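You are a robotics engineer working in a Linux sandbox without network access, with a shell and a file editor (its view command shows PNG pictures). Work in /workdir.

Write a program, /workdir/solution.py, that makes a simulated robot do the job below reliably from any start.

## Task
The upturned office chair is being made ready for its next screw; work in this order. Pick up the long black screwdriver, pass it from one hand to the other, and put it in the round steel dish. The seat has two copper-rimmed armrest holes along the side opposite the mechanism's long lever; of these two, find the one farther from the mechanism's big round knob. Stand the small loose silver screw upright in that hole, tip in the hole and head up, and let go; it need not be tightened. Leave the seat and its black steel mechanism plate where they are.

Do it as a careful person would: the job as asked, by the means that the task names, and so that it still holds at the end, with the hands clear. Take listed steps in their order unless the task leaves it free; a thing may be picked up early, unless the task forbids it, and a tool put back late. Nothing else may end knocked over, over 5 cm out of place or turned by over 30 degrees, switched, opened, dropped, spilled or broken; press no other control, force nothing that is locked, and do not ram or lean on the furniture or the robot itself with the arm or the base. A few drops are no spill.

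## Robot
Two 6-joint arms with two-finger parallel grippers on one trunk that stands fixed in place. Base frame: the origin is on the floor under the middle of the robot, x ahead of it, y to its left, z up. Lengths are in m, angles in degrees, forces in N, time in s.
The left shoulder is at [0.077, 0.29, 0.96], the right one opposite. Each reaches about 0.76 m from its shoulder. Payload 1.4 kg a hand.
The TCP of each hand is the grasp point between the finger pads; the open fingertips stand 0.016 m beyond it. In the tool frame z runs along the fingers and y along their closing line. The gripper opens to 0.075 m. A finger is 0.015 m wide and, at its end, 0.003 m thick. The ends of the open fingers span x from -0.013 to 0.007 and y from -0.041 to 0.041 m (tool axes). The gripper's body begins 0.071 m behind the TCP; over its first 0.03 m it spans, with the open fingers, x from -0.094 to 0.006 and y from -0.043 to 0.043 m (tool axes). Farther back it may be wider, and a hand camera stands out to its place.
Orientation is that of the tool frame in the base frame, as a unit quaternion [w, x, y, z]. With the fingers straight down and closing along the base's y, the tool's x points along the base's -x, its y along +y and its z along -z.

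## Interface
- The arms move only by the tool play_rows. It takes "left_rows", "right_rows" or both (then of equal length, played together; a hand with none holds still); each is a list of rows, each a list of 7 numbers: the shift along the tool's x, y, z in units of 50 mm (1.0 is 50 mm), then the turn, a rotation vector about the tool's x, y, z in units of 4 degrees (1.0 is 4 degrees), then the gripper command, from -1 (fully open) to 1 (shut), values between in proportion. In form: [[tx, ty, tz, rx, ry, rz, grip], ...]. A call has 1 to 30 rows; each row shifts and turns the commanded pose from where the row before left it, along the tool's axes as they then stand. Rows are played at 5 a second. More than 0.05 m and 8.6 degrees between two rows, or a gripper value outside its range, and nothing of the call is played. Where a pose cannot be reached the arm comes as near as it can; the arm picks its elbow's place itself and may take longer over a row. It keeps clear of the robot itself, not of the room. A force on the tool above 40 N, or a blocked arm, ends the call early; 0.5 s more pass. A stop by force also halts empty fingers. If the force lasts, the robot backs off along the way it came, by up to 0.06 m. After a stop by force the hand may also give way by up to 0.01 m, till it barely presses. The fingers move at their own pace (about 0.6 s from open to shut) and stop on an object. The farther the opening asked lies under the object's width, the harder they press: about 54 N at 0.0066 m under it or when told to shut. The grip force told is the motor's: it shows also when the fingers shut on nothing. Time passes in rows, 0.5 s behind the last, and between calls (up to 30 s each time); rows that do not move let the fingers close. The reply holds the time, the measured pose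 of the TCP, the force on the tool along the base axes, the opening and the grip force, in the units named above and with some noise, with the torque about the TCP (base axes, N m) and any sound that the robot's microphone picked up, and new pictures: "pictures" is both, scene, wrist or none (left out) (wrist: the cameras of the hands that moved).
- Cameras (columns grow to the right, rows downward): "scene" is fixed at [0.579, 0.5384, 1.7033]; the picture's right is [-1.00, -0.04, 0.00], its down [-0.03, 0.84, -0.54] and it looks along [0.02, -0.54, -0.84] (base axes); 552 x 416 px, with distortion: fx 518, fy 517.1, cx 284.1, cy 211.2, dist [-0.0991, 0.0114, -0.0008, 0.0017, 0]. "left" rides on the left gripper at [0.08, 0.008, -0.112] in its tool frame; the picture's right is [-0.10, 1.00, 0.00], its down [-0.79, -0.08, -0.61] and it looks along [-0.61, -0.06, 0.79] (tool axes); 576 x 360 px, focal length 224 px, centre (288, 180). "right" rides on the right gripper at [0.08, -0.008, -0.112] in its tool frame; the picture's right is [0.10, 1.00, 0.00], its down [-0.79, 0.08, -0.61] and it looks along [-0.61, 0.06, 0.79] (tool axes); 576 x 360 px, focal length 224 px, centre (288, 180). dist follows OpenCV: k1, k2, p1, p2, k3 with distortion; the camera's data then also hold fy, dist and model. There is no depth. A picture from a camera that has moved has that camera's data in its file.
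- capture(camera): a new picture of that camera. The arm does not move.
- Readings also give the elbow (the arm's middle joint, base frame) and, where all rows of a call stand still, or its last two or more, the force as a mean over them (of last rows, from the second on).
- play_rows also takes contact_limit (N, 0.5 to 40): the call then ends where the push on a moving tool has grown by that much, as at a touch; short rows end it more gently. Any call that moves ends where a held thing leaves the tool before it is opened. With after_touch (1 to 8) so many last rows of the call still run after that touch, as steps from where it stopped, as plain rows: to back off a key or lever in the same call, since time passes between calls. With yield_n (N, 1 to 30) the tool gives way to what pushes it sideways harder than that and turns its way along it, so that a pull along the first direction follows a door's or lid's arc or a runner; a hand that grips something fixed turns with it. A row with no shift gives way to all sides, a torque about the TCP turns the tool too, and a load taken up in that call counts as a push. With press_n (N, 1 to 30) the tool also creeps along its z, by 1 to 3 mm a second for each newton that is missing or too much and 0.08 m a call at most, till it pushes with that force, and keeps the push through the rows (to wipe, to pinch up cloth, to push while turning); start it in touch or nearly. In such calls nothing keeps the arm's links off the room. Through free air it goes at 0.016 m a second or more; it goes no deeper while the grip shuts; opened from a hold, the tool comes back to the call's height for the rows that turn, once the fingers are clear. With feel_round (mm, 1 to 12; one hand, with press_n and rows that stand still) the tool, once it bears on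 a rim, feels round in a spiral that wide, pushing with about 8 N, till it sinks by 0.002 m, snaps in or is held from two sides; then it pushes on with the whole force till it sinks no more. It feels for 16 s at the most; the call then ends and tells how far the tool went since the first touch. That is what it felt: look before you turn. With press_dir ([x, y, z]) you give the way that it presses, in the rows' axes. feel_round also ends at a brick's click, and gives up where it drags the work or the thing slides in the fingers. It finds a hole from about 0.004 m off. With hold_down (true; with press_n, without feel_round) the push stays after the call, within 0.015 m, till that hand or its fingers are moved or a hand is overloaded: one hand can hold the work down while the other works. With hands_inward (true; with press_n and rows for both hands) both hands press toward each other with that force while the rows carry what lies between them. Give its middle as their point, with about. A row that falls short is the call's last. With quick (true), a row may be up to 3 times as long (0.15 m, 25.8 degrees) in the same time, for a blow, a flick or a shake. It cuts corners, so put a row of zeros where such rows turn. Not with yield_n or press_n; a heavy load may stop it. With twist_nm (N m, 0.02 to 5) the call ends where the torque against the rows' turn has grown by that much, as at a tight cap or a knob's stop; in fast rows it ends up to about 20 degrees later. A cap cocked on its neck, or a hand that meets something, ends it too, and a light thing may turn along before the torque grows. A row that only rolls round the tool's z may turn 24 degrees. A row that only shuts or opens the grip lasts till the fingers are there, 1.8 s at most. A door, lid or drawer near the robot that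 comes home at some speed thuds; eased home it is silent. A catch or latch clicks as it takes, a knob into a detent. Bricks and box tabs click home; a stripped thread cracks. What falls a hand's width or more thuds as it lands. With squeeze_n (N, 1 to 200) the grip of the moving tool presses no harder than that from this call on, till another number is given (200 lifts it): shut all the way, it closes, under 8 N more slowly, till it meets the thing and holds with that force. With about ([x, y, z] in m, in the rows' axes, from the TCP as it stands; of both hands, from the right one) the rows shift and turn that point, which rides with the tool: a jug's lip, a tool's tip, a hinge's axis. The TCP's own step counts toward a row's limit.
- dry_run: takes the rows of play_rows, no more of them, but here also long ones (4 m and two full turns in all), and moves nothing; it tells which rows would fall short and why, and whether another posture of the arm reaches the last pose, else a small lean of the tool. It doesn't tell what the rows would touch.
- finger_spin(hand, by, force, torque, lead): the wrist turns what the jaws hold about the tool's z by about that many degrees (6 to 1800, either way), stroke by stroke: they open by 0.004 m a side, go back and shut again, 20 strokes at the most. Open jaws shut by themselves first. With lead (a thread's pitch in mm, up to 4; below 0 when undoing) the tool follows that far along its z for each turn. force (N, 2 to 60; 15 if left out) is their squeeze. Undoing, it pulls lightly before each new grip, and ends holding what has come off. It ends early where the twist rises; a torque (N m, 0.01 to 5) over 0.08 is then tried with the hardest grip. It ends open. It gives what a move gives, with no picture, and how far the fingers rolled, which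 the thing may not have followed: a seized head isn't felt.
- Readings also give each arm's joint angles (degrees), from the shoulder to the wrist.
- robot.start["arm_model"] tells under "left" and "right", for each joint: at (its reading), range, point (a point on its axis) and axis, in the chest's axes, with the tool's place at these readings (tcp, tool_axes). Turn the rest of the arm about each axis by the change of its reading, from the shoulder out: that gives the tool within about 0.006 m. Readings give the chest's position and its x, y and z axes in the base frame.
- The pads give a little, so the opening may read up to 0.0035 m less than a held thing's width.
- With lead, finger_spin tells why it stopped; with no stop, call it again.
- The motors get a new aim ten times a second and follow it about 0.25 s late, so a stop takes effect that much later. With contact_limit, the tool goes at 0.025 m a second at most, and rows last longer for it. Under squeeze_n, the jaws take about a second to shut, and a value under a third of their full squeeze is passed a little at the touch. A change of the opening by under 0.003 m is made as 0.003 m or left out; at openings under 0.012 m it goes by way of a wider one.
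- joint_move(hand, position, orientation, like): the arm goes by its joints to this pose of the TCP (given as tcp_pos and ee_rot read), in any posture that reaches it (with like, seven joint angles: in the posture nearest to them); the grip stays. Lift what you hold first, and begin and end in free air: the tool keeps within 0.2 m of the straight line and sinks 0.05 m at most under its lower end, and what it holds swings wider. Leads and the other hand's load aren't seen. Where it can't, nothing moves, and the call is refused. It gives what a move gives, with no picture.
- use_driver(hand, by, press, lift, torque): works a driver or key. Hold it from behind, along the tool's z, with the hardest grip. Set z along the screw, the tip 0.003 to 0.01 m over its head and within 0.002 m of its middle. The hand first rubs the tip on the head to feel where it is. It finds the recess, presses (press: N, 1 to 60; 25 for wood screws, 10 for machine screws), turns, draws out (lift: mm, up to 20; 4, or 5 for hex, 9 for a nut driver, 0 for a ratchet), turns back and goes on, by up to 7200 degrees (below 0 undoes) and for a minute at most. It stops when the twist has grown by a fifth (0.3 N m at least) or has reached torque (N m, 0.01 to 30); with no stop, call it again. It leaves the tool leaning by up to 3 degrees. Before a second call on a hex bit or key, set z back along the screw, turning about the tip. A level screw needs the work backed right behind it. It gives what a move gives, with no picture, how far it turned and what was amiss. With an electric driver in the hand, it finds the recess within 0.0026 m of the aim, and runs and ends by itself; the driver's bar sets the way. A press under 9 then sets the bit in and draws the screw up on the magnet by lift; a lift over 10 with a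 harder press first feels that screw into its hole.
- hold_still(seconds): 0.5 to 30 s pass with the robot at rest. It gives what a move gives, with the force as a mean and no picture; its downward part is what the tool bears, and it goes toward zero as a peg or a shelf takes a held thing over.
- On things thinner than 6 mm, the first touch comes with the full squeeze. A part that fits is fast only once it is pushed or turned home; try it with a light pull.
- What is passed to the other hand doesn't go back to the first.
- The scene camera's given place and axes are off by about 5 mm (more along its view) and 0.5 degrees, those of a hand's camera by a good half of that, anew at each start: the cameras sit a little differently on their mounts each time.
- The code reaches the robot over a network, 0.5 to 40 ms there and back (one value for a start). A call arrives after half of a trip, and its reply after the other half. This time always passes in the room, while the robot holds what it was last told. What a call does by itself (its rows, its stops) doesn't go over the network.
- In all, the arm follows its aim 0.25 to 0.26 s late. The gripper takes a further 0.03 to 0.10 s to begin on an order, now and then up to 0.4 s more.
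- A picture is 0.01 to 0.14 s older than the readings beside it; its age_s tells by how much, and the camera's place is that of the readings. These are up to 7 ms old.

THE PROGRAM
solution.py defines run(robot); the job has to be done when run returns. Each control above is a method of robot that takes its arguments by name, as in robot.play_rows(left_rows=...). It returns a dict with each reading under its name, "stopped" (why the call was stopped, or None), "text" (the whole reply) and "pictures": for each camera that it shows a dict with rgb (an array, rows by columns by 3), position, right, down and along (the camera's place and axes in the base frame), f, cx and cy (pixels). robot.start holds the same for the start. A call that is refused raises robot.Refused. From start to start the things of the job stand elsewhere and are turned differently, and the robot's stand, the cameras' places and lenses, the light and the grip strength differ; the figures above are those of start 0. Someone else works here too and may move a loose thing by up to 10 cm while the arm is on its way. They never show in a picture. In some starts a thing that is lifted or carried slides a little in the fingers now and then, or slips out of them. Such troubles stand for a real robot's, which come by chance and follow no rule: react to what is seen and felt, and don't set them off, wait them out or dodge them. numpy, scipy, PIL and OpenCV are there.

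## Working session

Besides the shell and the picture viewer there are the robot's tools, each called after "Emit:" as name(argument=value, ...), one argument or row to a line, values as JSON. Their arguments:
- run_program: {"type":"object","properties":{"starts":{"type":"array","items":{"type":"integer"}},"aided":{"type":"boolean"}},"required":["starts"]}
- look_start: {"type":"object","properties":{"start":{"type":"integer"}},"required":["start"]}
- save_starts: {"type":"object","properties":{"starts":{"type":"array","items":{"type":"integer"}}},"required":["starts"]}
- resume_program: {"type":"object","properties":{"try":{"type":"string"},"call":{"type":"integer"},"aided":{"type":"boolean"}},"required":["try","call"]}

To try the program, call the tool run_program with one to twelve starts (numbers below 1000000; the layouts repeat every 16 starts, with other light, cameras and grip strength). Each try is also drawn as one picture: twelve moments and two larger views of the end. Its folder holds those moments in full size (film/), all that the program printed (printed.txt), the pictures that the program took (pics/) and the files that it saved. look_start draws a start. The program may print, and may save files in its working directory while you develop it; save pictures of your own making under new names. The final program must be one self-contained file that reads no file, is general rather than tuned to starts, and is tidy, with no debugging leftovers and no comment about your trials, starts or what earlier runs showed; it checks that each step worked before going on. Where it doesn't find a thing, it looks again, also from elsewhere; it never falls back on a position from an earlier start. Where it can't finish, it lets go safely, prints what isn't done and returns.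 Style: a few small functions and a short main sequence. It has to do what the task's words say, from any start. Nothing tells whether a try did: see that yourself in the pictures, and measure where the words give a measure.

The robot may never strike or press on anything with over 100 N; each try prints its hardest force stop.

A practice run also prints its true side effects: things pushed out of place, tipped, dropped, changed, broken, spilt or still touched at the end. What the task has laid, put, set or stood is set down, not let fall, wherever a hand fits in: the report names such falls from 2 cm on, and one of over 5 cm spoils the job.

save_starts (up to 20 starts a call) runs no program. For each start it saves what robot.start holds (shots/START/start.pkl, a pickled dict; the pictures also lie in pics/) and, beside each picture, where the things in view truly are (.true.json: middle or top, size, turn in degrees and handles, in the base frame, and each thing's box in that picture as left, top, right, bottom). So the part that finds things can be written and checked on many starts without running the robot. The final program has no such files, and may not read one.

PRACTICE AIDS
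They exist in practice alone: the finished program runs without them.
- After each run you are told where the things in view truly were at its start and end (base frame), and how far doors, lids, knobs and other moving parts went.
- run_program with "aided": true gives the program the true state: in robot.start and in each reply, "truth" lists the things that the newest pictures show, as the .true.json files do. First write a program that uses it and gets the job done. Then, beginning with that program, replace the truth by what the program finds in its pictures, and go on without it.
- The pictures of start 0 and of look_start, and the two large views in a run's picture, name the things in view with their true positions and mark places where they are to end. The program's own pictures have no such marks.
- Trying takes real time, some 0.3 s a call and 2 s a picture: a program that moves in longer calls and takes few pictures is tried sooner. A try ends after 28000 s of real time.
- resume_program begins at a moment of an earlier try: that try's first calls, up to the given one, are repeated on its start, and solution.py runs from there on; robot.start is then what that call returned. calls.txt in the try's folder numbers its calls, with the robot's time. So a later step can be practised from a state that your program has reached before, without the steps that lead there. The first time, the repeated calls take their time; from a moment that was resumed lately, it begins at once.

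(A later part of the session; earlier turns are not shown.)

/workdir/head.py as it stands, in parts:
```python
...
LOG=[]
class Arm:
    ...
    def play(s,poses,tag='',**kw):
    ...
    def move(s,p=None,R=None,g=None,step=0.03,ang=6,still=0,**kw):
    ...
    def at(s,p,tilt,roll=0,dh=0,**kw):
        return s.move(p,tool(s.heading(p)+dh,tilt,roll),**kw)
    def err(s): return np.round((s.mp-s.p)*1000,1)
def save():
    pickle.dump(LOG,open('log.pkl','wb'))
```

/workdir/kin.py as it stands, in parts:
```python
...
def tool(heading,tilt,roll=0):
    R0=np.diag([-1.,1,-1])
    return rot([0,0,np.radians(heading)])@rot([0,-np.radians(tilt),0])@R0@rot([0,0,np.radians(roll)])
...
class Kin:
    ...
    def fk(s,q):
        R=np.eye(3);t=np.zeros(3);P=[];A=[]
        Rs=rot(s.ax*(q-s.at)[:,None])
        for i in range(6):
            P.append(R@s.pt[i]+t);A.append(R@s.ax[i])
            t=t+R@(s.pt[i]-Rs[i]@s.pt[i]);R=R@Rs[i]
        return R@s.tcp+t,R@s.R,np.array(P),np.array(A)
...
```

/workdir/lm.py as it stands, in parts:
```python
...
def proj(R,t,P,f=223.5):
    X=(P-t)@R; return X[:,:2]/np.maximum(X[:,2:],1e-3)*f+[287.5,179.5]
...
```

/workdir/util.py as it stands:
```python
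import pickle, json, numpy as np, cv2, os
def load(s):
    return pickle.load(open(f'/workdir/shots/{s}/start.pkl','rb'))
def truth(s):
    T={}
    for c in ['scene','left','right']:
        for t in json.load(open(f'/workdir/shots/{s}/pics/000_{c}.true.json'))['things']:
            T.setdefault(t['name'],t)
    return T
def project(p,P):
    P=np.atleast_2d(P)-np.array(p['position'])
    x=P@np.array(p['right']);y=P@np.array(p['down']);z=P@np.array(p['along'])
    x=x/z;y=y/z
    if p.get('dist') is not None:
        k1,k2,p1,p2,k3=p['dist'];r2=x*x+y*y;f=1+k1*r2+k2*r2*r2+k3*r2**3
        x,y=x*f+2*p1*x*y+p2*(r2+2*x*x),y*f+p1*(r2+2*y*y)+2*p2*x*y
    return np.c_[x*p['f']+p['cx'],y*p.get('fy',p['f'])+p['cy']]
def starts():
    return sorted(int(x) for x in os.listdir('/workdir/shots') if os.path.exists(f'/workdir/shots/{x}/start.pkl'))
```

View /workdir/viz/a.png

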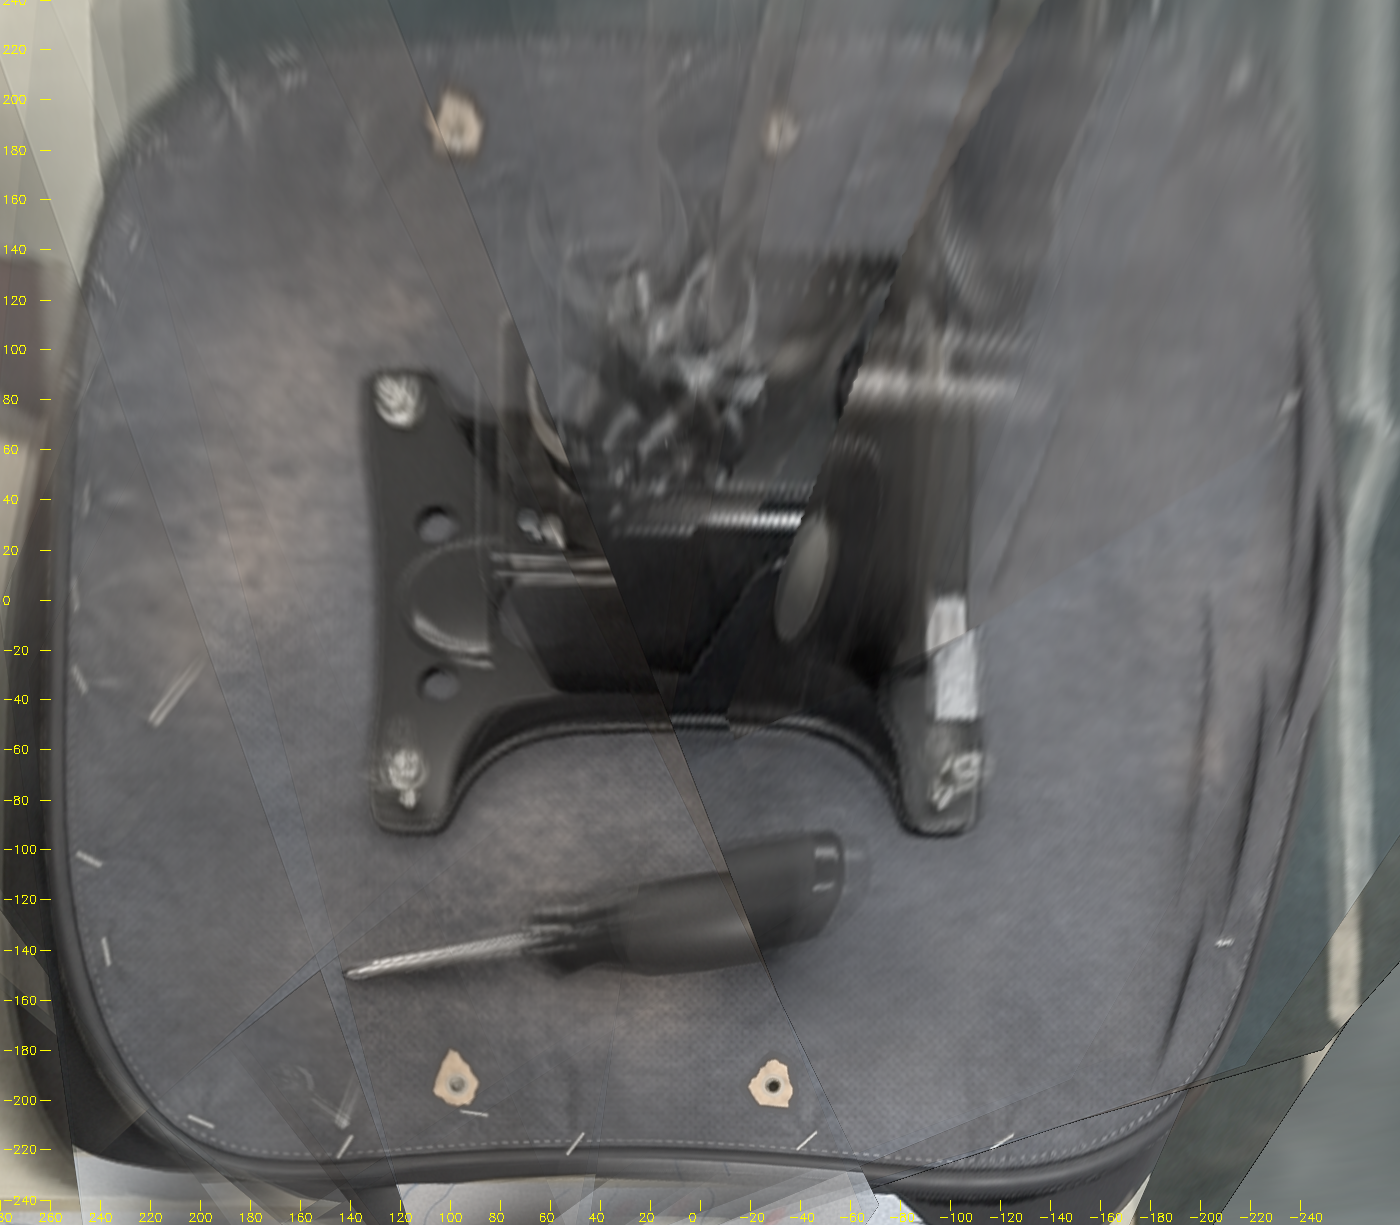

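```bash
cd /workdir; python3 -c "
from lm import *
M,V=pickle.load(open('ba2.pkl','rb'))
out=[]
for c,ns in [((-0.193,0.098),[4,26,11]),((-0.194,-0.029),[6,5,1])]:
  row=[]
  for n in ns:
    v=V[n];res=0.0001
    xs=c[0]+0.02-np.arange(400)*res;ys=c[1]+0.02-np.arange(400)*res
    X,Y=np.meshgrid(xs,ys,indexing='ij');uv=proj(v['R'],v['t'],np.c_[X.ravel(),Y.ravel(),np.zeros(X.size)]).astype(np.float32)
    im=cv2.remap(v['p']['rgb'],uv[:,0].reshape(X.shape),uv[:,1].reshape(X.shape),cv2.INTER_CUBIC)
    g=im.astype(float).mean(2);m=ndi.binary_fill_holes(g>(np.median(g)+np.percentile(g,95))/2)
    m=ndi.binary_opening(m,np.ones((25,25)))|(m&ndi.binary_dilation(ndi.binary_opening(m,np.ones((25,25))),iterations=12))
    cs=max(cv2.findContours(m.astype(np.uint8),cv2.RETR_EXTERNAL,cv2.CHAIN_APPROX_NONE)[0],key=len)
    po=cv2.approxPolyDP(cs,5,True)[:,0]
    print(c,n,np.round(np.c_[200-po[:,1],200-po[:,0]]/10,1).tolist())
    im=(255*(im/255.)**0.75).astype(np.uint8);cv2.polylines(im,[po],True,(0,255,0));cv2.drawMarker(im,(200,200),(255,0,0));row.append(im)
  out.append(np.hstack(row))
cv2.imwrite('viz/a.png',np.vstack(out)[:,:,::-1])
"
```

```text
(-0.193, 0.098) 4 [[13.2, 1.9], [7.9, 5.3], [-3.4, 8.7], [-7.7, 3.4], [-8.9, -0.8], [-8.1, -2.6], [-8.5, -4.9], [-5.3, -7.4], [0.7, -8.8], [7.2, -5.1], [9.8, -2.1], [12.2, -0.9]]
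(-0.193, 0.098) 26 [[13.4, 2.2], [8.3, 5.1], [-3.2, 8.9], [-7.7, 3.3], [-8.7, -0.3], [-7.9, -2.8], [-8.4, -5.1], [-5.5, -7.1], [0.8, -8.8], [4.5, -5.9], [7.0, -5.2], [9.0, -2.7], [12.1, -1.0]]
(-0.193, 0.098) 11 [[12.4, 1.8], [4.0, 6.1], [-3.7, 8.0], [-8.1, 2.2], [-8.9, -1.1], [-8.1, -2.7], [-8.4, -5.4], [-5.6, -7.3], [-0.9, -9.0], [0.9, -8.9], [6.6, -5.4], [10.8, -1.6]]
(-0.194, -0.029) 6 [[10.0, 0.4], [6.5, 4.9], [3.6, 6.3], [2.3, 8.4], [-0.8, 9.7], [-7.6, 5.2], [-8.7, -5.5], [-2.1, -7.9], [1.2, -6.5], [7.1, -5.7], [10.1, -1.5]]
(-0.194, -0.029) 5 [[10.5, 0.5], [6.3, 4.8], [4.2, 5.8], [2.5, 8.2], [-0.6, 9.5], [-7.5, 5.0], [-7.3, 2.3], [-8.8, -5.9], [-6.1, -6.3], [-3.1, -8.1], [7.2, -6.0], [9.8, -2.7]]
(-0.194, -0.029) 1 [[10.7, 0.5], [7.2, 4.3], [4.7, 5.3], [2.9, 7.8], [-0.7, 9.1], [-7.6, 4.3], [-7.3, 0.6], [-8.6, -4.0], [-8.5, -6.5], [-5.9, -6.5], [-3.4, -8.4], [-1.2, -8.5], [1.6, -7.1], [7.9, -6.0], [10.6, -1.5]]
```

View /workdir/viz/a.png

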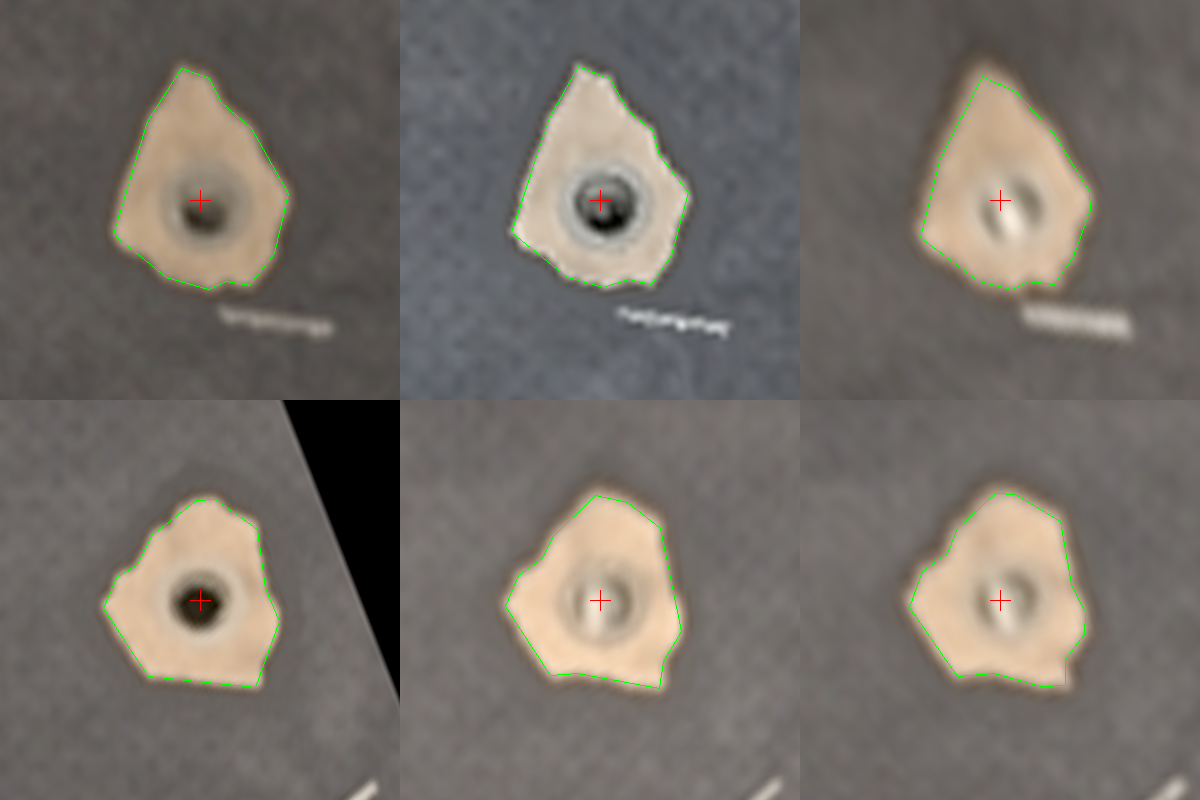

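```bash
cd /workdir; mkdir -p src; cat > src/a_base.py <<'E'
"""Upturned office chair: screwdriver into the dish by way of both hands, screw into its armrest hole.

The arms' readings are some degrees off, so every hand picture is matched against the marks on
the seat (copper rims, staples, plate screws) and the arm's calibration is updated from it.
Lengths are in metres; drawings of parts are given in millimetres.
"""
import cv2
import numpy as np
from scipy import ndimage
from scipy.spatial.transform import Rotation

MM = 0.001
UP = np.array([0.0, 0.0, 1.0])


class Failed(Exception):
    """A step could not be done."""


# ---------------------------------------------------------------- geometry

def rot(vector):
    return Rotation.from_rotvec(vector).as_matrix()


def rotvec(matrix):
    return Rotation.from_matrix(matrix).as_rotvec()


def unit(v):
    return v / np.linalg.norm(v, axis=-1, keepdims=True)


def level(angle):
    """Level unit vector(s) at this heading (radians)."""
    return np.stack([np.cos(angle), np.sin(angle), np.zeros_like(angle)], -1)


def heading_of(v):
    return np.arctan2(v[1], v[0])


def tool_axes(heading, tilt):
    """Fingers leaning from straight down toward the heading, closing line level, camera below."""
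    return rot(UP * heading) @ rot([0, -tilt, 0]) @ np.diag([-1.0, 1.0, -1.0])


def ring(radius, z=0.0, n=16):
    return radius * level(np.arange(n) * 2 * np.pi / n) + UP * z


def grid(*axes):
    return np.stack(np.meshgrid(*axes, indexing="ij"), -1).reshape(-1, len(axes))


def span(half, step):
    return np.arange(-round(half / step), round(half / step) + 1) * step

E
cat > src/b_parts.py <<'E'

# ---------------------------------------------------------------- the parts

SEAT_Z = 0.82  # height of the seat's upturned underside on the bench

# The chair's own frame: origin in the middle of the seat's underside, x toward the lever.
HOLES = MM * np.array([[-193, 98, 0], [-193.5, -29, 0], [188, 97, 0], [187, -32, 0]])
RIMS = [  # outline of the copper round each hole
    [[13.6, 2.5], [8.4, 5.7], [-3, 9.3], [-7.4, 3.8], [-8.5, 0], [-8.1, -4.5], [-5.1, -6.8],
     [1.1, -8.3], [7.4, -4.7], [12.4, -0.5]],
    [[10.6, 0.6], [6.8, 5], [2.8, 8.4], [-0.4, 9.7], [-7.2, 5.2], [-8.4, -5.6], [-2.2, -7.9],
     [7.5, -5.7], [10.3, -1.6]],
    ring(11, n=8)[:, :2], ring(8, n=8)[:, :2]]
PLATE_SCREWS = MM * np.array([[-82, 116, 11], [-82, -94, 11], [68, 116, 5], [68, -94, 5]])
STAPLES = MM * np.array([  # both ends
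    [-204.4, 95.6, -206, 85.2], [-221.6, 53.2, -213.2, 46.8], [-219.6, -38.8, -212.8, -46.4],
    [-219.6, -116.4, -213.6, -125.2], [-223.2, 144.8, -214.4, 139.2],
    [-206.4, 204.4, -210.4, 194.8], [-135.2, 238.4, -146, 236.8], [-101.2, 248.8, -106, 239.6],
    [-27, 250.4, -36.8, 245.6], [8, 250.4, -3, 249.2], [45, 245.6, 35, 245.2]])
LEVER = MM * np.array([250, -10, 32])
KNOB = MM * np.array([-10, -68, 95])


def chair_marks():
    """Outlines of the small bright things that are fixed to the seat."""
    marks = [hole + MM * np.c_[rim, np.zeros(len(rim))] for hole, rim in zip(HOLES, RIMS)]
    marks += [head + MM * np.r_[ring(6.3, -2), ring(4, 2.5)] for head in PLATE_SCREWS]
    for x0, y0, x1, y1 in STAPLES:
        ends = np.array([[x0, y0, 0], [x1, y1, 0]])
        marks.append(np.concatenate([ends + p for p in MM * np.r_[ring(0.6, 0, 4), [UP * 0.6]]]))
    return marks


class Chair:
    def __init__(self, x, y, yaw):
        self.origin, self.axes = np.array([x, y, SEAT_Z]), rot(UP * yaw)
        self.marks = [self.world(mark) for mark in chair_marks()]

    def world(self, points):
        return np.asarray(points) @ self.axes.T + self.origin

    def local(self, points):
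        return (points - self.origin) @ self.axes

    def target_hole(self):
        """Index of the hole that is opposite the lever and the farther one from the knob."""
        opposite = [i for i, hole in enumerate(HOLES) if hole @ LEVER < 0]
        return max(opposite, key=lambda i: np.linalg.norm(HOLES[i] - KNOB))

E
cat > src/c_view.py <<'E'

# ---------------------------------------------------------------- pictures

class View:
    """A picture with its camera. The pose can be corrected by a twist about a pivot."""

    def __init__(self, picture, pivot=None):
        self.rgb = picture["rgb"].astype(np.float32)
        self.gray = np.log(cv2.GaussianBlur(self.rgb.mean(2), (0, 0), 0.6) + 20)
        self.focal = np.array([picture["f"], picture.get("fy", picture["f"])])
        self.centre = np.array([picture["cx"], picture["cy"]]) - 0.5
        self.dist = picture.get("dist")
        self.told_pos = np.array(picture["position"], float)
        self.told_axes = rot(rotvec(np.array([picture[k] for k in ("right", "down", "along")]).T))
        self.pivot = self.told_pos if pivot is None else pivot
        self.hidden = np.zeros(self.gray.shape, np.uint8)
        self.correct(np.zeros(6))

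    def correct(self, twist):
        turn = rot(twist[:3])
        self.twist, self.axes = twist, turn @ self.told_axes
        self.pos = self.pivot + turn @ (self.told_pos - self.pivot) + twist[3:]

    def project(self, points):
        local = (points - self.pos) @ self.axes
        xy = local[..., :2] / np.maximum(local[..., 2:], 1e-3)
        if self.dist is not None:
            k1, k2, p1, p2, k3 = self.dist
            x, y = xy[..., 0], xy[..., 1]
            r2 = np.minimum(x * x + y * y, 1.5)
            k = 1 + r2 * (k1 + r2 * (k2 + r2 * k3))
            xy = np.stack([x * k + 2 * p1 * x * y + p2 * (r2 + 2 * x * x),
                           y * k + 2 * p2 * x * y + p1 * (r2 + 2 * y * y)], -1)
        return xy * self.focal + self.centre

    def ray(self, pixel):
        xy = (np.asarray(pixel) - self.centre) / self.focal
        for _ in range(0 if self.dist is None else 6):
            xy = xy + (pixel - self.project(self.pos + self.axes @ np.r_[xy, 1])) / self.focal
        return unit(self.axes @ np.r_[xy, 1])

    def at_height(self, pixel, z):
        ray = self.ray(pixel)
        return self.pos + ray * (z - self.pos[2]) / ray[2]

    def sample(self, image, points, outside=np.nan):
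        """The image's values at these points of the room."""
        uv = self.project(points)
        where = [uv[..., 1], uv[..., 0]]
        values = ndimage.map_coordinates(image, where, order=1, cval=outside)
        return np.where(ndimage.map_coordinates(self.hidden, where, order=0), outside, values)

    def sees(self, points):
        return np.isfinite(self.sample(self.gray, points))

    def pixel_jacobian(self, points):
        """How the points' pixels change with the twist."""
        twist, before, columns = self.twist, self.project(points), []
        for step in np.eye(6) * 1e-5:
            self.correct(twist + step)
            columns.append((self.project(points) - before) / 1e-5)
        self.correct(twist)
        return np.stack(columns, -1)


def silhouette(outlines, corner, size, blur=0.8):
    """Soft mask of the convex hulls of some pixel outlines, in a window."""
    fine = np.zeros((size[1] * 4, size[0] * 4), np.uint8)
    for outline in outlines:
        hull = cv2.convexHull(np.int32(((outline - corner + 0.5) * 8 - 0.5).round()))
        finer = np.zeros((size[1] * 8, size[0] * 8), np.uint8)
        cv2.fillConvexPoly(finer, hull, 255)
        fine = np.maximum(fine, cv2.resize(finer, fine.shape[::-1], interpolation=cv2.INTER_AREA))
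    mask = cv2.resize(fine.astype(np.float32) / 255, tuple(size), interpolation=cv2.INTER_AREA)
    return cv2.GaussianBlur(mask, (0, 0), blur)


def match(view, parts, reach, least=0.55, image=None):
    """Where a bright shape (convex parts, in the room) shows within `reach` pixels of where it
    is expected: a list of (correlation, shift in pixels), best first."""
    image = view.gray if image is None else image
    outlines = [view.project(part) for part in parts]
    pixels = np.concatenate(outlines)
    corner = np.floor(pixels.min(0)).astype(int) - 4
    size = np.ceil(pixels.max(0)).astype(int) + 5 - corner
    low = np.maximum(corner - int(reach) - 1, 0)
    high = np.minimum(corner + size + int(reach) + 1, image.shape[::-1])
    if size.max() > 150 or (high - low < size + 2).any():
        return []
    shape = silhouette(outlines, corner, size)
    band = cv2.dilate(np.uint8(shape > 0.3 * shape.max()), np.ones((3, 3)), iterations=3)
    window = np.s_[low[1]:high[1], low[0]:high[0]]
    patch, weight = image[window] - image[window].mean(), band.astype(np.float32)
    shape = (shape - shape[band > 0].mean()) * weight
    total, squares, product, hidden = (
        cv2.matchTemplate(a, b, cv2.TM_CCORR) for a, b in
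        [(patch, weight), (patch ** 2, weight), (patch, shape), (np.float32(view.hidden[window]), weight)])
    spread = np.maximum(squares - total ** 2 / band.sum(), 0) + band.sum() * 0.03 ** 2
    score = np.where(hidden > 0.1 * band.sum(), 0, product / np.sqrt(spread * (shape ** 2).sum()))
    peaks = (score == ndimage.maximum_filter(score, 5)) & (score > least)
    found = []
    for y, x in np.argwhere(peaks[1:-1, 1:-1]) + 1:
        fraction = [vertex(*score[y, x - 1:x + 2]), vertex(*score[y - 1:y + 2, x])]
        found.append((score[y, x], low + [x, y] + fraction - corner))
    return sorted(found, key=lambda peak: -peak[0])[:5]


def vertex(before, peak, after):
    """Offset of the top of the parabola through three samples."""
    return 0.5 * (before - after) / min(before - 2 * peak + after, -1e-9)


def register(view, chair, covariance):
    """Correct the view's pose, uncertain by this covariance, by the chair's marks.
    Returns the twist's new covariance and the number of marks that agree."""
    middles = np.array([mark.mean(0) for mark in chair.marks])
    expected, slopes = view.project(middles), view.pixel_jacobian(middles)
    candidates = []
    for i, mark in enumerate(chair.marks):
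        sight = unit(middles[i] - view.pos)
        reach = min(3.5 * np.sqrt(np.trace(slopes[i] @ covariance @ slopes[i].T)) + 3, 70)
        if sight @ view.axes[:, 2] > 0.5 and sight[2] < -0.06:
            sigma = 0.9 if len(HOLES) <= i < len(HOLES) + len(PLATE_SCREWS) else 0.5
            candidates += [(i, score, shift, sigma) for score, shift in match(view, [mark], reach)]
    trials = [agreeing(seed, candidates, slopes, covariance) for seed in candidates]
    merit, chosen = max(trials, key=lambda trial: trial[0], default=(0, []))
    if len(chosen) < 3 or merit < 6:
        return covariance, 0
    index = [c[0] for c in chosen]
    seen = expected[index] + [c[2] for c in chosen]
    weights = np.repeat([1 / c[3] for c in chosen], 2)
    prior, prior_information = view.twist, np.linalg.inv(covariance)
    for _ in range(4):
        error = (seen - view.project(middles[index])).ravel() * weights
        slope = view.pixel_jacobian(middles[index]).reshape(-1, 6) * weights[:, None]
        information = prior_information + slope.T @ slope
        pull = slope.T @ error + prior_information @ (prior - view.twist)
        view.correct(view.twist + np.linalg.solve(information, pull))
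    view.chosen = (index, seen, merit)  # DEV
    return np.linalg.inv(information), len(chosen)


def agreeing(seed, candidates, slopes, covariance):
    """Grow a set of mark sightings that one pose explains, from a seed: (log likelihood, set)."""
    twist, merit, chosen, rest = np.zeros(6), 0.0, [], [seed]
    while rest:
        slope = slopes[[c[0] for c in rest]]
        noise = np.array([(c[3] ** 2 + (0.04 * np.linalg.norm(c[2])) ** 2) for c in rest])
        spread = slope @ covariance @ slope.transpose(0, 2, 1) + noise[:, None, None] * np.eye(2)
        miss = np.array([c[2] for c in rest]) - slope @ twist
        distance = np.einsum("ni,nij,nj->n", miss, np.linalg.inv(spread), miss)
        gain = 12 * np.array([c[1] for c in rest]) - 3 - 0.5 * (distance + np.log(np.linalg.det(spread)))
        k = int(np.argmax(np.where(distance < 14, gain, -np.inf)))
        if distance[k] >= 14 or (chosen and gain[k] < -1):
            break
        kalman = covariance @ slope[k].T @ np.linalg.inv(spread[k])
        twist, covariance = twist + kalman @ miss[k], covariance - kalman @ slope[k] @ covariance
        merit += gain[k]
        chosen.append(rest[k])
        rest = [c for c in candidates if all(c[0] != other[0] for other in chosen)]
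    return merit, chosen

E
cat > src/d_find.py <<'E'

# ---------------------------------------------------------------- finding things

SCENE_COVARIANCE = np.diag([0.01] * 3 + [0.008] * 3) ** 2


def find_chair(picture):
    """Search the scene picture for the pattern of holes and plate screws round a dark mechanism.
    Returns the chair and the twist that makes the scene camera agree with it."""
    view = View(picture, np.array([0.75, -0.2, SEAT_Z]))
    opened = cv2.morphologyEx(view.gray, cv2.MORPH_OPEN, np.ones((13, 13)))
    dark = opened < np.percentile(view.gray, 90) - 0.5
    spots = cv2.GaussianBlur(np.minimum(view.gray - opened, 0.9) * dark, (0, 0), 1.6)
    step, xs, ys = 0.003, np.arange(0.15, 1.4, 0.003), np.arange(-0.9, 0.6, 0.003)
    plane = grid(xs, ys, [SEAT_Z]).reshape(len(xs), len(ys), 3)
    holes, heads = (np.minimum(view.sample(spots, plane + UP * z, 0), 0.4) for z in (0, 0.008))
    plain = np.minimum(view.sample(spots + 0.3 * ~dark, plane, 0.3), 0.3)
    around = (HOLES[:, None] + ring(0.022, n=4)).reshape(-1, 3)
    guesses, edge = [], 85
    for yaw in np.radians(np.arange(0, 360, 1.5)):
        score = 0
        for layer, points, weight in (holes, HOLES, 1.5), (heads, PLATE_SCREWS, 1), (plain, around, -0.5):
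            for i, j, _ in np.int32((points @ rot(UP * yaw).T / step).round()) + edge:
                score = score + weight * layer[i:i + len(xs) - 2 * edge, j:j + len(ys) - 2 * edge]
        i, j = np.unravel_index(score.argmax(), score.shape)
        guesses.append((score[i, j], xs[i + edge], ys[j + edge], yaw))
    best = None
    for _, x, y, yaw in sorted(guesses, reverse=True)[:8]:
        chair = Chair(x, y, yaw)
        view = View(picture, chair.origin)
        count = register(view, chair, SCENE_COVARIANCE)[1]
        if count >= 5 and (best is None or count > best[0]):
            best = count, chair, view.twist
    return best and best[1:]

E
cat > build.py <<'E'
import glob,re,sys
s=''.join(open(f).read() for f in sorted(glob.glob('/workdir/src/*.py')))
open('/workdir/sol.py','w').write(s)
if 'final' in sys.argv:
    open('/workdir/solution.py','w').write(''.join(l for l in s.splitlines(True) if '# DEV' not in l))
E
python3 build.py; cat > t_chair.py <<'E'
import util,sol,time,numpy as np
from sol import *
np.set_printoptions(precision=1,suppress=True,linewidth=200)
for s in util.starts():
    p=util.load(s)['pictures']['scene'];T=util.truth(s);t=time.time()
    r=find_chair(p)
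    if not r: print(s,'none');continue
    c,tw=r;v=View(p,c.origin);v.correct(tw);n=register(v,c,SCENE_COVARIANCE*0.05)
    print(s,(c.origin[:2]-T['chair seat']['centre'][:2])*1000,round(np.degrees(heading_of(c.axes[:,0])),1),np.degrees(tw[:3]),tw[3:]*1000,sorted(v.chosen[0]),round(time.time()-t,1))
E
python3 t_chair.py
```

```text
0 [2. 3.] 0.0 [ 0.1 -0.1 -0.3] [0.8 4.1 3.1] [0, 1, 2, 3, 4, 5, 6, 13] 0.4
1 [-4. -1.] 0.0 [0.1 0.  0. ] [1.5 1.7 0.4] [0, 1, 2, 3, 4, 5, 6, 7, 14, 16, 17, 18] 0.6
2 [ 2. -5.] 0.0 [ 0.2  0.1 -0.2] [-1.5 -6.9 -7.1] [0, 1, 2, 3, 4, 5, 6, 7, 13, 14, 15, 16, 17, 18] 0.6
3 [ 2. 10.] 0.0 [-0.  -0.1 -0.3] [1.9 9.8 7.7] [0, 1, 2, 3, 4, 5, 6, 7, 13, 14, 15, 16, 18] 0.5
4 [ -8. -14.] 0.0 [0.6 0.4 0. ] [ -3.9  -9.6 -10.7] [0, 1, 2, 6, 7, 13, 14, 15, 16, 17, 18] 0.4
5 [-9. 20.] 0.0 [-0.2  0.1  0.4] [2.3 9.3 6.7] [0, 1, 2, 3, 4, 5, 6, 7, 13, 14, 15, 16, 17, 18] 0.5
6 [ 1. 12.] 1.5 [0.4 0.5 0.7] [-3.8  4.9  8. ] [0, 1, 2, 5, 6, 7, 13, 14, 15] 0.4
7 [-5.  1.] 0.0 [0.4 0.3 0.2] [-4.9 -7.1 -9. ] [0, 1, 2, 6, 7, 14, 15, 16, 17, 18] 0.5
8 [1. 9.] 0.0 [-0.   0.8  0.1] [3.9 0.3 3.2] [0, 2, 4, 6, 7, 14, 18] 0.4
10 [-1. -4.] 0.0 [ 0.2 -0.4 -0.3] [ 0.2  0.6 -1.4] [0, 1, 2, 3, 4, 5, 6, 14] 0.5
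11 [1. 5.] 0.0 [ 0.5  0.  -0.2] [1.9 4.2 1.9] [0, 1, 2, 3, 4, 5, 6, 7, 14, 15, 16, 17, 18] 0.5
13 [ -6. -14.] 0.0 [ 0.5  0.1 -0.1] [ -3.2 -15.  -11.1] [0, 1, 2, 3, 4, 5, 6, 7, 13, 14, 15, 16] 0.5
14 [ -5. -10.] -1.5 [ 0.6  0.  -1.3] [ 1.9 -5.4 -6.4] [0, 1, 2, 3, 4, 5, 6, 7, 13, 14, 15, 16] 0.5
15 [5. 3.] -1.5 [ 0.1  0.4 -1.2] [2.6 0.4 4.8] [0, 1, 2, 6, 14, 15, 16, 18] 0.4
```

Emit:
save_starts(
  starts=[16,17,18,19,20,21,22,23,24,25,26,27,28,29,30,31],
)

```text
start 16: the simulator could not run this start; take another
shots/17: start.pkl, pics/000_scene.true.json, pics/000_right.true.json, pics/000_left.true.json
shots/18: start.pkl, pics/000_scene.true.json, pics/000_right.true.json, pics/000_left.true.json
shots/19: start.pkl, pics/000_scene.true.json, pics/000_right.true.json, pics/000_left.true.json
shots/20: start.pkl, pics/000_scene.true.json, pics/000_right.true.json, pics/000_left.true.json
shots/21: start.pkl, pics/000_scene.true.json, pics/000_right.true.json, pics/000_left.true.json
shots/22: start.pkl, pics/000_scene.true.json, pics/000_right.true.json, pics/000_left.true.json
shots/23: start.pkl, pics/000_scene.true.json, pics/000_right.true.json, pics/000_left.true.json
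shots/24: start.pkl, pics/000_scene.true.json, pics/000_right.true.json, pics/000_left.true.json
shots/25: start.pkl, pics/000_scene.true.json, pics/000_right.true.json, pics/000_left.true.json
shots/26: start.pkl, pics/000_scene.true.json, pics/000_right.true.json, pics/000_left.true.json
shots/27: start.pkl, pics/000_scene.true.json, pics/000_right.true.json, pics/000_left.true.json
shots/28: start.pkl, pics/000_scene.true.json, pics/000_right.true.json, pics/000_left.true.json
shots/29: start.pkl, pics/000_scene.true.json, pics/000_right.true.json, pics/000_left.true.json
shots/30: start.pkl, pics/000_scene.true.json, pics/000_right.true.json, pics/000_left.true.json
shots/31: start.pkl, pics/000_scene.true.json, pics/000_right.true.json, pics/000_left.true.json
```

```bash
cd /workdir; python3 -c "
from util import *
rows=[]
for h in ['left','right']:
    ims=[cv2.resize(load(s)['pictures'][h]['rgb'][130:215,190:390],None,fx=2,fy=2,interpolation=cv2.INTER_CUBIC) for s in [0,1,4,6,8,13,14,15]]
    rows+=[np.hstack(ims[:4]),np.hstack(ims[4:])]
cv2.imwrite('viz/a.png',np.vstack(rows)[:,:,::-1])
"
```

```text
(no output)
```

View /workdir/viz/a.png

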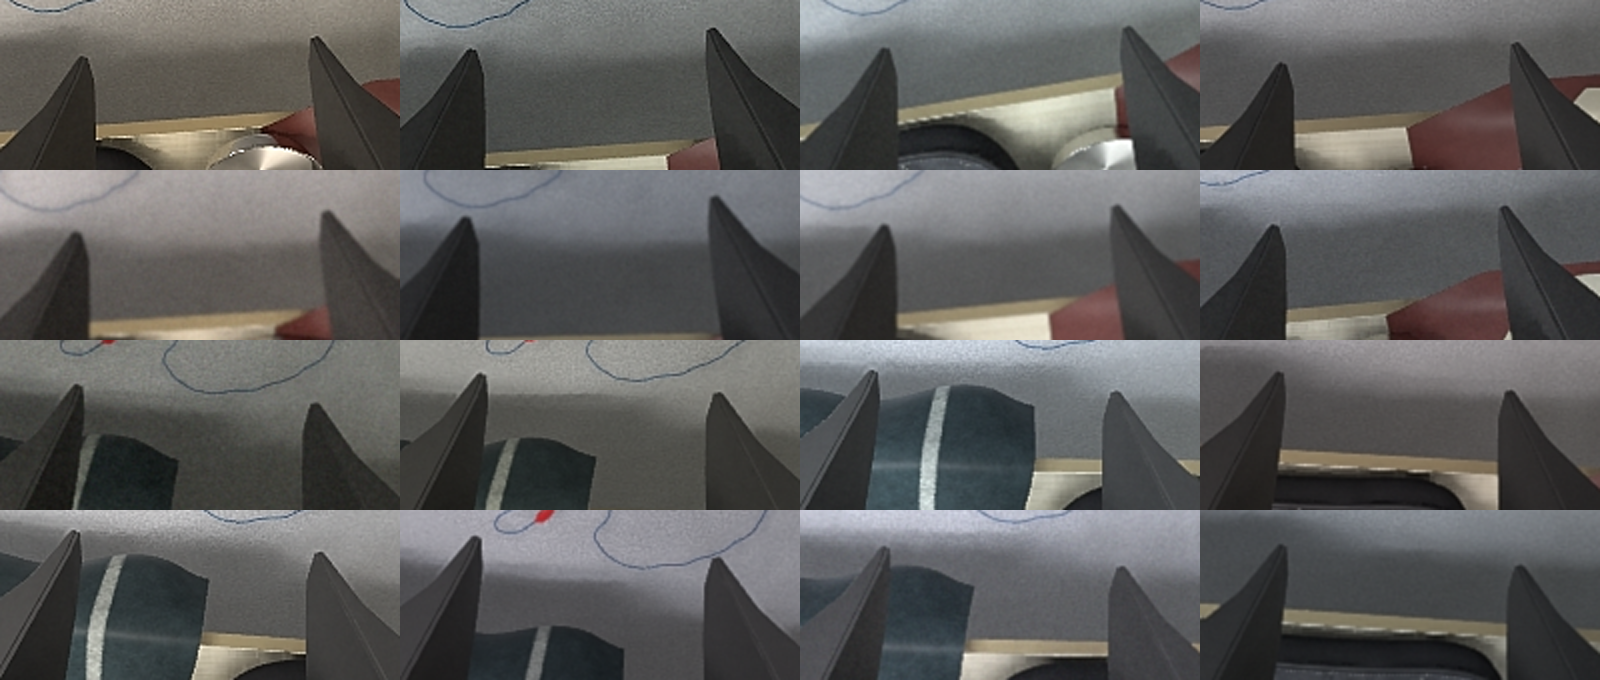

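```bash
cd /workdir; python3 -c "
from util import *
for s in starts():
    if s<16: continue
    T=truth(s);c=np.array(T['chair seat']['centre'])
    print(s,c[:2],T['chair seat']['yaw'],*[(np.round(np.array(T[n]['centre'])-c,3)[:2],T[n]['yaw']) for n in ['black screwdriver','screw dish','loose screw']],load(s)['right_tcp_pos'])
"; python3 t_chair.py | tail -15 | cut -c1-150
```

```text
17 [ 0.793 -0.23 ] -90.0 (array([-0.142,  0.05 ]), -84.0) (array([-0.084,  0.362]), 85.0) (array([-0.22 ,  0.119]), 112.0) [0.2484, -0.4704, 1.0082]
18 [ 0.793 -0.28 ] -90.0 (array([-0.142,  0.05 ]), -84.0) (array([-0.067,  0.358]), 82.0) (array([-0.114,  0.196]), -67.0) [0.2826, -0.1747, 1.0101]
19 [ 0.793 -0.28 ] -90.0 (array([-0.142,  0.05 ]), -84.0) (array([-0.117,  0.356]), 8.0) (array([-0.085,  0.211]), -165.0) [0.2488, -0.4785, 1.0092]
20 [ 0.743 -0.13 ] -90.0 (array([-0.142,  0.05 ]), -84.0) (array([-0.107,  0.349]), 1.0) (array([-0.208,  0.145]), 164.0) [0.397, -0.3022, 0.8838]
21 [ 0.843 -0.23 ] -90.0 (array([-0.142,  0.05 ]), -84.0) (array([-0.091,  0.366]), 179.0) (array([-0.136,  0.227]), -147.0) [0.2639, -0.4653, 1.0076]
22 [ 0.743 -0.33 ] -90.0 (array([-0.142,  0.05 ]), -84.0) (array([-0.093,  0.35 ]), -90.0) (array([-0.104,  0.195]), -2.0) [0.2619, -0.2061, 1.0099]
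23 [ 0.743 -0.28 ] -90.0 (array([-0.142,  0.05 ]), -84.0) (array([-0.093,  0.35 ]), -90.0) (array([-0.083,  0.201]), -141.0) [0.2422, -0.4777, 1.0091]
24 [ 0.743 -0.18 ] -90.0 (array([-0.142,  0.05 ]), -84.0) (array([-0.145,  0.363]), -172.0) (array([-0.048,  0.196]), 56.0) [0.2703, -0.4452, 1.0055]
25 [ 0.743 -0.18 ] -90.0 (array([-0.142,  0.05 ]), -84.0) (array([-0.093,  0.35 ]), -90.0) (array([-0.153,  0.17 ]), -90.0) [0.269, -0.4505, 1.0073]
26 [ 0.793 -0.23 ] -90.0 (array([-0.142,  0.05 ]), -84.0) (array([-0.139,  0.363]), -7.0) (array([-0.198,  0.048]), -50.0) [0.3043, -0.1416, 1.0111]
27 [ 0.743 -0.23 ] -90.0 (array([-0.142,  0.05 ]), -84.0) (array([-0.083,  0.365]), -105.0) (array([-0.048,  0.218]), -51.0) [0.2576, -0.4598, 1.0044]
28 [ 0.743 -0.28 ] -90.0 (array([-0.142,  0.05 ]), -84.0) (array([-0.086,  0.35 ]), -5.0) (array([-0.077,  0.163]), -56.0) [0.2398, -0.4844, 1.0137]
29 [ 0.843 -0.13 ] -90.0 (array([-0.142,  0.05 ]), -84.0) (array([-0.023,  0.367]), 103.0) (array([-0.217,  0.057]), -64.0) [0.3035, -0.1409, 1.0106]
30 [ 0.743 -0.23 ] -90.0 (array([-0.142,  0.05 ]), -84.0) (array([-0.018,  0.36 ]), -90.0) (array([-0.181,  0.217]), -94.0) [0.2571, -0.4605, 1.0051]
31 [ 0.793 -0.33 ] -90.0 (array([-0.142,  0.05 ]), -84.0) (array([-0.13 ,  0.362]), -93.0) (array([-0.075,  0.205]), -124.0) [0.3193, -0.232, 1.0101]
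17 [-1.  5.] -1.5 [ 0.2  0.2 -1.3] [ 3.1  1.1 -0.8] [0, 1, 2, 3, 4, 5, 6, 7, 13, 14, 15] 0.5
18 [-7. -2.] 1.5 [0.2 0.  1.1] [-1.7 -3.8 -7.8] [0, 1, 2, 4, 5, 6] 0.5
19 [-4. 13.] 0.0 [-0.4  0.2 -0.2] [-0.2  3.8 -0.3] [0, 1, 2, 4, 5, 7, 14, 16, 18] 0.5
20 [-8. -2.] 0.0 [ 0.3 -0.6  0.1] [-2.7  2.6 -2.3] [0, 1, 2, 4, 5, 6, 7, 11] 0.5
21 [ 0. -4.] 0.0 [ 0.2 -0.1 -0.4] [ 2.4  1.1 -4. ] [0, 1, 2, 3, 4, 5, 6, 7, 12] 0.5
22 [-8. -9.] 1.5 [ 0.4 -0.   1.1] [-4.8 -5.5 -4.9] [0, 1, 2, 3, 4, 7, 14, 16, 18] 0.5
23 [-5.  4.] 3.0 [1.  0.4 2.9] [-2.4  7.4  3.4] [0, 1, 2, 4, 5, 6, 12, 13, 14, 16] 0.5
24 [4. 0.] 0.0 [0.2 0.4 0.1] [1.7 4.9 2. ] [0, 1, 2, 3, 4, 5, 6, 7] 0.5
25 [ 1. -6.] 1.5 [-0.2 -0.1  1.4] [ 0.2 -3.4 -3.4] [0, 1, 2, 6, 13, 14, 15, 16, 17, 18] 0.5
26 [-13.  -7.] 1.5 [ 0.4 -0.4  1.4] [-1.2  0.3  2.8] [0, 1, 2, 3, 5, 6, 7, 13, 14, 15, 16, 18] 0.5
27 [-11.   5.] -1.5 [ 0.4  0.3 -0.8] [-0.2  2.5  1.2] [0, 1, 2, 3, 6, 7, 14, 15, 16, 17, 18] 0.5
28 [-2. 13.] 3.0 [0.1 0.5 2.8] [0.5 8.5 0.1] [0, 1, 2, 4, 5, 7, 14, 15, 16, 18] 0.5
29 [6. 4.] 0.0 [-0.1  0.5 -0. ] [-1.4  2.4 -2.2] [0, 1, 2, 4, 5, 14, 15, 16, 17, 18] 0.5
30 [1. 5.] 0.0 [-0.1  0.5 -0.4] [-3.8 -2.5 -1.8] [0, 1, 2, 6, 14, 15, 17, 18] 0.5
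31 [-4. -3.] 0.0 [ 0.5  0.3 -0.2] [-0.3  0.6 -0.8] [0, 1, 2, 3, 4, 5, 6, 7] 0.5
```

```bash
cd /workdir; cat > solution.py <<'E'
import sys; sys.path.insert(0,'/workdir')
from head import *
np.set_printoptions(precision=2,suppress=True,linewidth=220)
def run(robot):
    LOG.append(dict(tag='start',o=robot.start))
    R=Arm(robot,'right')
    R.move([R.p[0]+0.03,R.p[1],0.90],tool(0,25))
    R.at([0.55,-0.14,0.89],50,still=1)
    q0=R.q.copy();p0=R.p.copy();R0=R.R.copy()
    def goq(qs,**k):
        R.q=qs[-1];R.play([R.k.fk(q)[:2] for q in qs],**k)
    for j,st in [(0,0.1),(1,0.3),(2,0.3),(3,0.3)]:
        out=[];oth=[]
        for i in [1,2,3,4,5,6,5,4,3,2,1,0,-1,-2,-3,-2,-1,0]:
            q=q0.copy();q[j]+=np.radians(st*i);goq([q])
            out.append(np.degrees(R.qm-q0)[j]);oth.append(np.degrees(R.qm-q0)[1 if j!=1 else 2])
        print('joint',j,st,np.array(out));print('   other',np.array(oth))
    D=np.radians([0.25,1.0,0.8,0.5,0.3,0.35])
    rng=np.random.default_rng(0)
    for rep,(n,hold) in enumerate([(14,1),(14,1),(14,1),(12,2),(12,2),(12,2)]):
        R.move(p0+rng.normal(size=3)*0.01,R0);R.move(p0,R0);e0=R.err()
        qs=[q0+D*a*(-1)**k for k,a in enumerate(np.linspace(1.6,0.3,n)) for _ in range(hold)]+[q0]
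        goq(qs);print('dither',n,hold,e0,R.err(),np.degrees(R.qm-q0))
    for gain in (0.5,0.5,1.0):
        R.move(p0+rng.normal(size=3)*0.01,R0);R.move(p0,R0);out=[]
        for i in range(9):
            out.append(((R.mp-p0)*1000).round(1).tolist());R.move(R.p-gain*(R.mp-p0),R0)
        print('integ',gain,out)
    save()
E
```

```text
(no output)
```

Emit:
run_program(
  starts=[11],
)

```text
start 11: the program crashed; ended at 60 s after 77 calls; force stops 0; side effects: none; picture: runs/005_start11/film.png
truly, at the start (base frame, m): black screwdriver middle [0.601, -0.18, 0.831], turned -84.0 degrees; screw dish middle [0.66, 0.135, 0.772], turned -105.0 degrees; loose screw middle [0.695, -0.012, 0.83], turned -51.0 degrees; chair seat middle [0.743, -0.23, 0.788], turned -90.0 degrees; chair mechanism middle [0.736, -0.219, 0.84], turned -90.0 degrees; castor socket middle [0.388, -0.166, 1.229], turned to -0.0 degrees (shut 0.0, open 360.0)
truly, at the end (base frame, m): black screwdriver middle [0.601, -0.18, 0.831], turned -84.0 degrees; screw dish middle [0.66, 0.135, 0.772], turned -105.0 degrees; loose screw middle [0.695, -0.012, 0.83], turned -51.0 degrees; leverless-side knobless-end armrest nut middle [0.549, -0.132, 0.819], turned -90.0 degrees; chair seat middle [0.743, -0.23, 0.788], turned -90.0 degrees; chair mechanism middle [0.736, -0.219, 0.84], turned -90.0 degrees; leverless-side knobless-end plate screw middle [0.661, -0.114, 0.824], turned 90.0 degrees; tilt housing middle [0.735, -0.238, 0.877], turned to -0.0 degrees (shut 0.0, open 12.0); leverless-side knob-end plate screw middle [0.661, -0.324, 0.824], turned 90.0 degrees; tilt tension knob middle [0.733, -0.297, 0.912], turned to 720.0 degrees (shut 0.0,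 open 1800.0); tilt lock middle [0.786, -0.212, 0.852], slid to 0.0 (shut 0.0, open 0.012); lever-side knobless-end plate screw middle [0.811, -0.114, 0.818], turned -91.0 degrees; gas lift middle [0.733, -0.211, 1.113], slid to 0.07 (shut 0.0, open 0.1); castor socket middle [0.388, -0.166, 1.229], turned to -0.0 degrees (shut 0.0, open 360.0); star base middle [0.733, -0.211, 1.192], turned to 40.0 degrees (shut 0.0, open 360.0); height lever middle [0.957, -0.238, 0.852], turned to -0.0 degrees (shut 0.0, open 7.0)
truly, parts that move: castor socket turns from 0 (shut) to 360 (open) degrees: -0 at the start, -0 to -0 on the way, -0 at the end; tilt housing turns from 0 (shut) to 12 (open) degrees: -0 at the start, -0 to -0 on the way, -0 at the end; tilt tension knob turns from 0 (shut) to 1800 (open) degrees: 720 at the start, 720 to 720 on the way, 720 at the end; tilt lock slides from 0 (shut) to 12 (open) mm: 0 at the start, 0 to 0 on the way, 0 at the end; gas lift slides from 0 (shut) to 100 (open) mm: 70 at the start, 70 to 70 on the way, 70 at the end; star base turns from 0 (shut) to 360 (open) degrees: 40 at the start, 40 to 40 on the way, 40 at the end; height lever turns from 0 (shut) to 7 (open) degrees: -0 at the start, -0 to -0 on the way, -0 at the end; castor socket turns from 0 (shut) to 360 (open) degrees: -0 at the start, -0 to -0 on the way, -0 at the end
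joint 0 0.1 [ 0.07  0.13  0.18  0.32  0.34  0.47  0.47  0.34  0.28  0.32  0.24  0.18  0.12  0.1  -0.09 -0.09 -0.04  0.03]
   other [-0.84 -0.77 -0.78 -0.61 -0.59 -0.63 -0.62 -0.59 -0.59 -0.61 -0.62 -0.59 -0.57 -0.62 -0.61 -0.61 -0.6  -0.6 ]
joint 1 0.3 [-0.41 -0.06  0.36  0.57  0.96  1.03  1.03  1.04  1.03  1.    1.    0.81  0.62  0.33  0.08  0.12  0.17  0.11]
   other [ 0.18  0.22  0.11  0.18  0.13  0.18  0.15  0.11  0.01  0.09  0.08  0.15  0.04  0.14  0.05  0.08 -0.01  0.1 ]
joint 2 0.3 [ 0.02  0.15  0.59  1.35  1.54  2.04  2.05  1.88  1.32  0.83  0.48  0.23 -0.13 -0.22 -0.15 -0.15 -0.05 -0.09]
   other [0.13 0.13 0.15 0.15 0.13 0.13 0.1  0.12 0.11 0.1  0.15 0.09 0.1  0.11 0.1  0.1  0.09 0.09]
joint 3 0.3 [ 0.18  0.49  1.28  1.11  1.28  1.21  1.25  1.37  1.17  1.01  1.13  0.07  0.08 -0.1   0.01  0.01 -0.23  0.11]
   other [0.07 0.11 0.07 0.08 0.07 0.08 0.05 0.11 0.11 0.08 0.12 0.06 0.07 0.06 0.07 0.08 0.04 0.07]
Traceback (most recent call last):
  File "solution.py", line 23, in run
    goq(qs);print('dither',n,hold,e0,R.err(),np.degrees(R.qm-q0))
    ~~~^^^^
  File "solution.py", line 11, in goq
    R.q=qs[-1];R.play([R.k.fk(q)[:2] for q in qs],**k)
               ~~~~~~^^^^^^^^^^^^^^^^^^^^^^^^^^^^^^^^^
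  File "/workdir/head.py", line 20, in play
    o=s.r.play_rows(**{s.h+'_rows':rows[i:i+30]},**k)
Refused: row 2 steps farther than a row can; nothing moved
```

```bash
cd /workdir; python3 - <<'E'
s=open('solution.py').read()
a=s.index("    for j,st in");b=s.index("    D=np.radians")
s=s[:a]+s[b:]
s=s.replace("[0.25,1.0,0.8,0.5,0.3,0.35]","[0.25,1.0,-0.8,0.5,0.3,0.35]")
open('solution.py','w').write(s)
E
```

```text
(no output)
```

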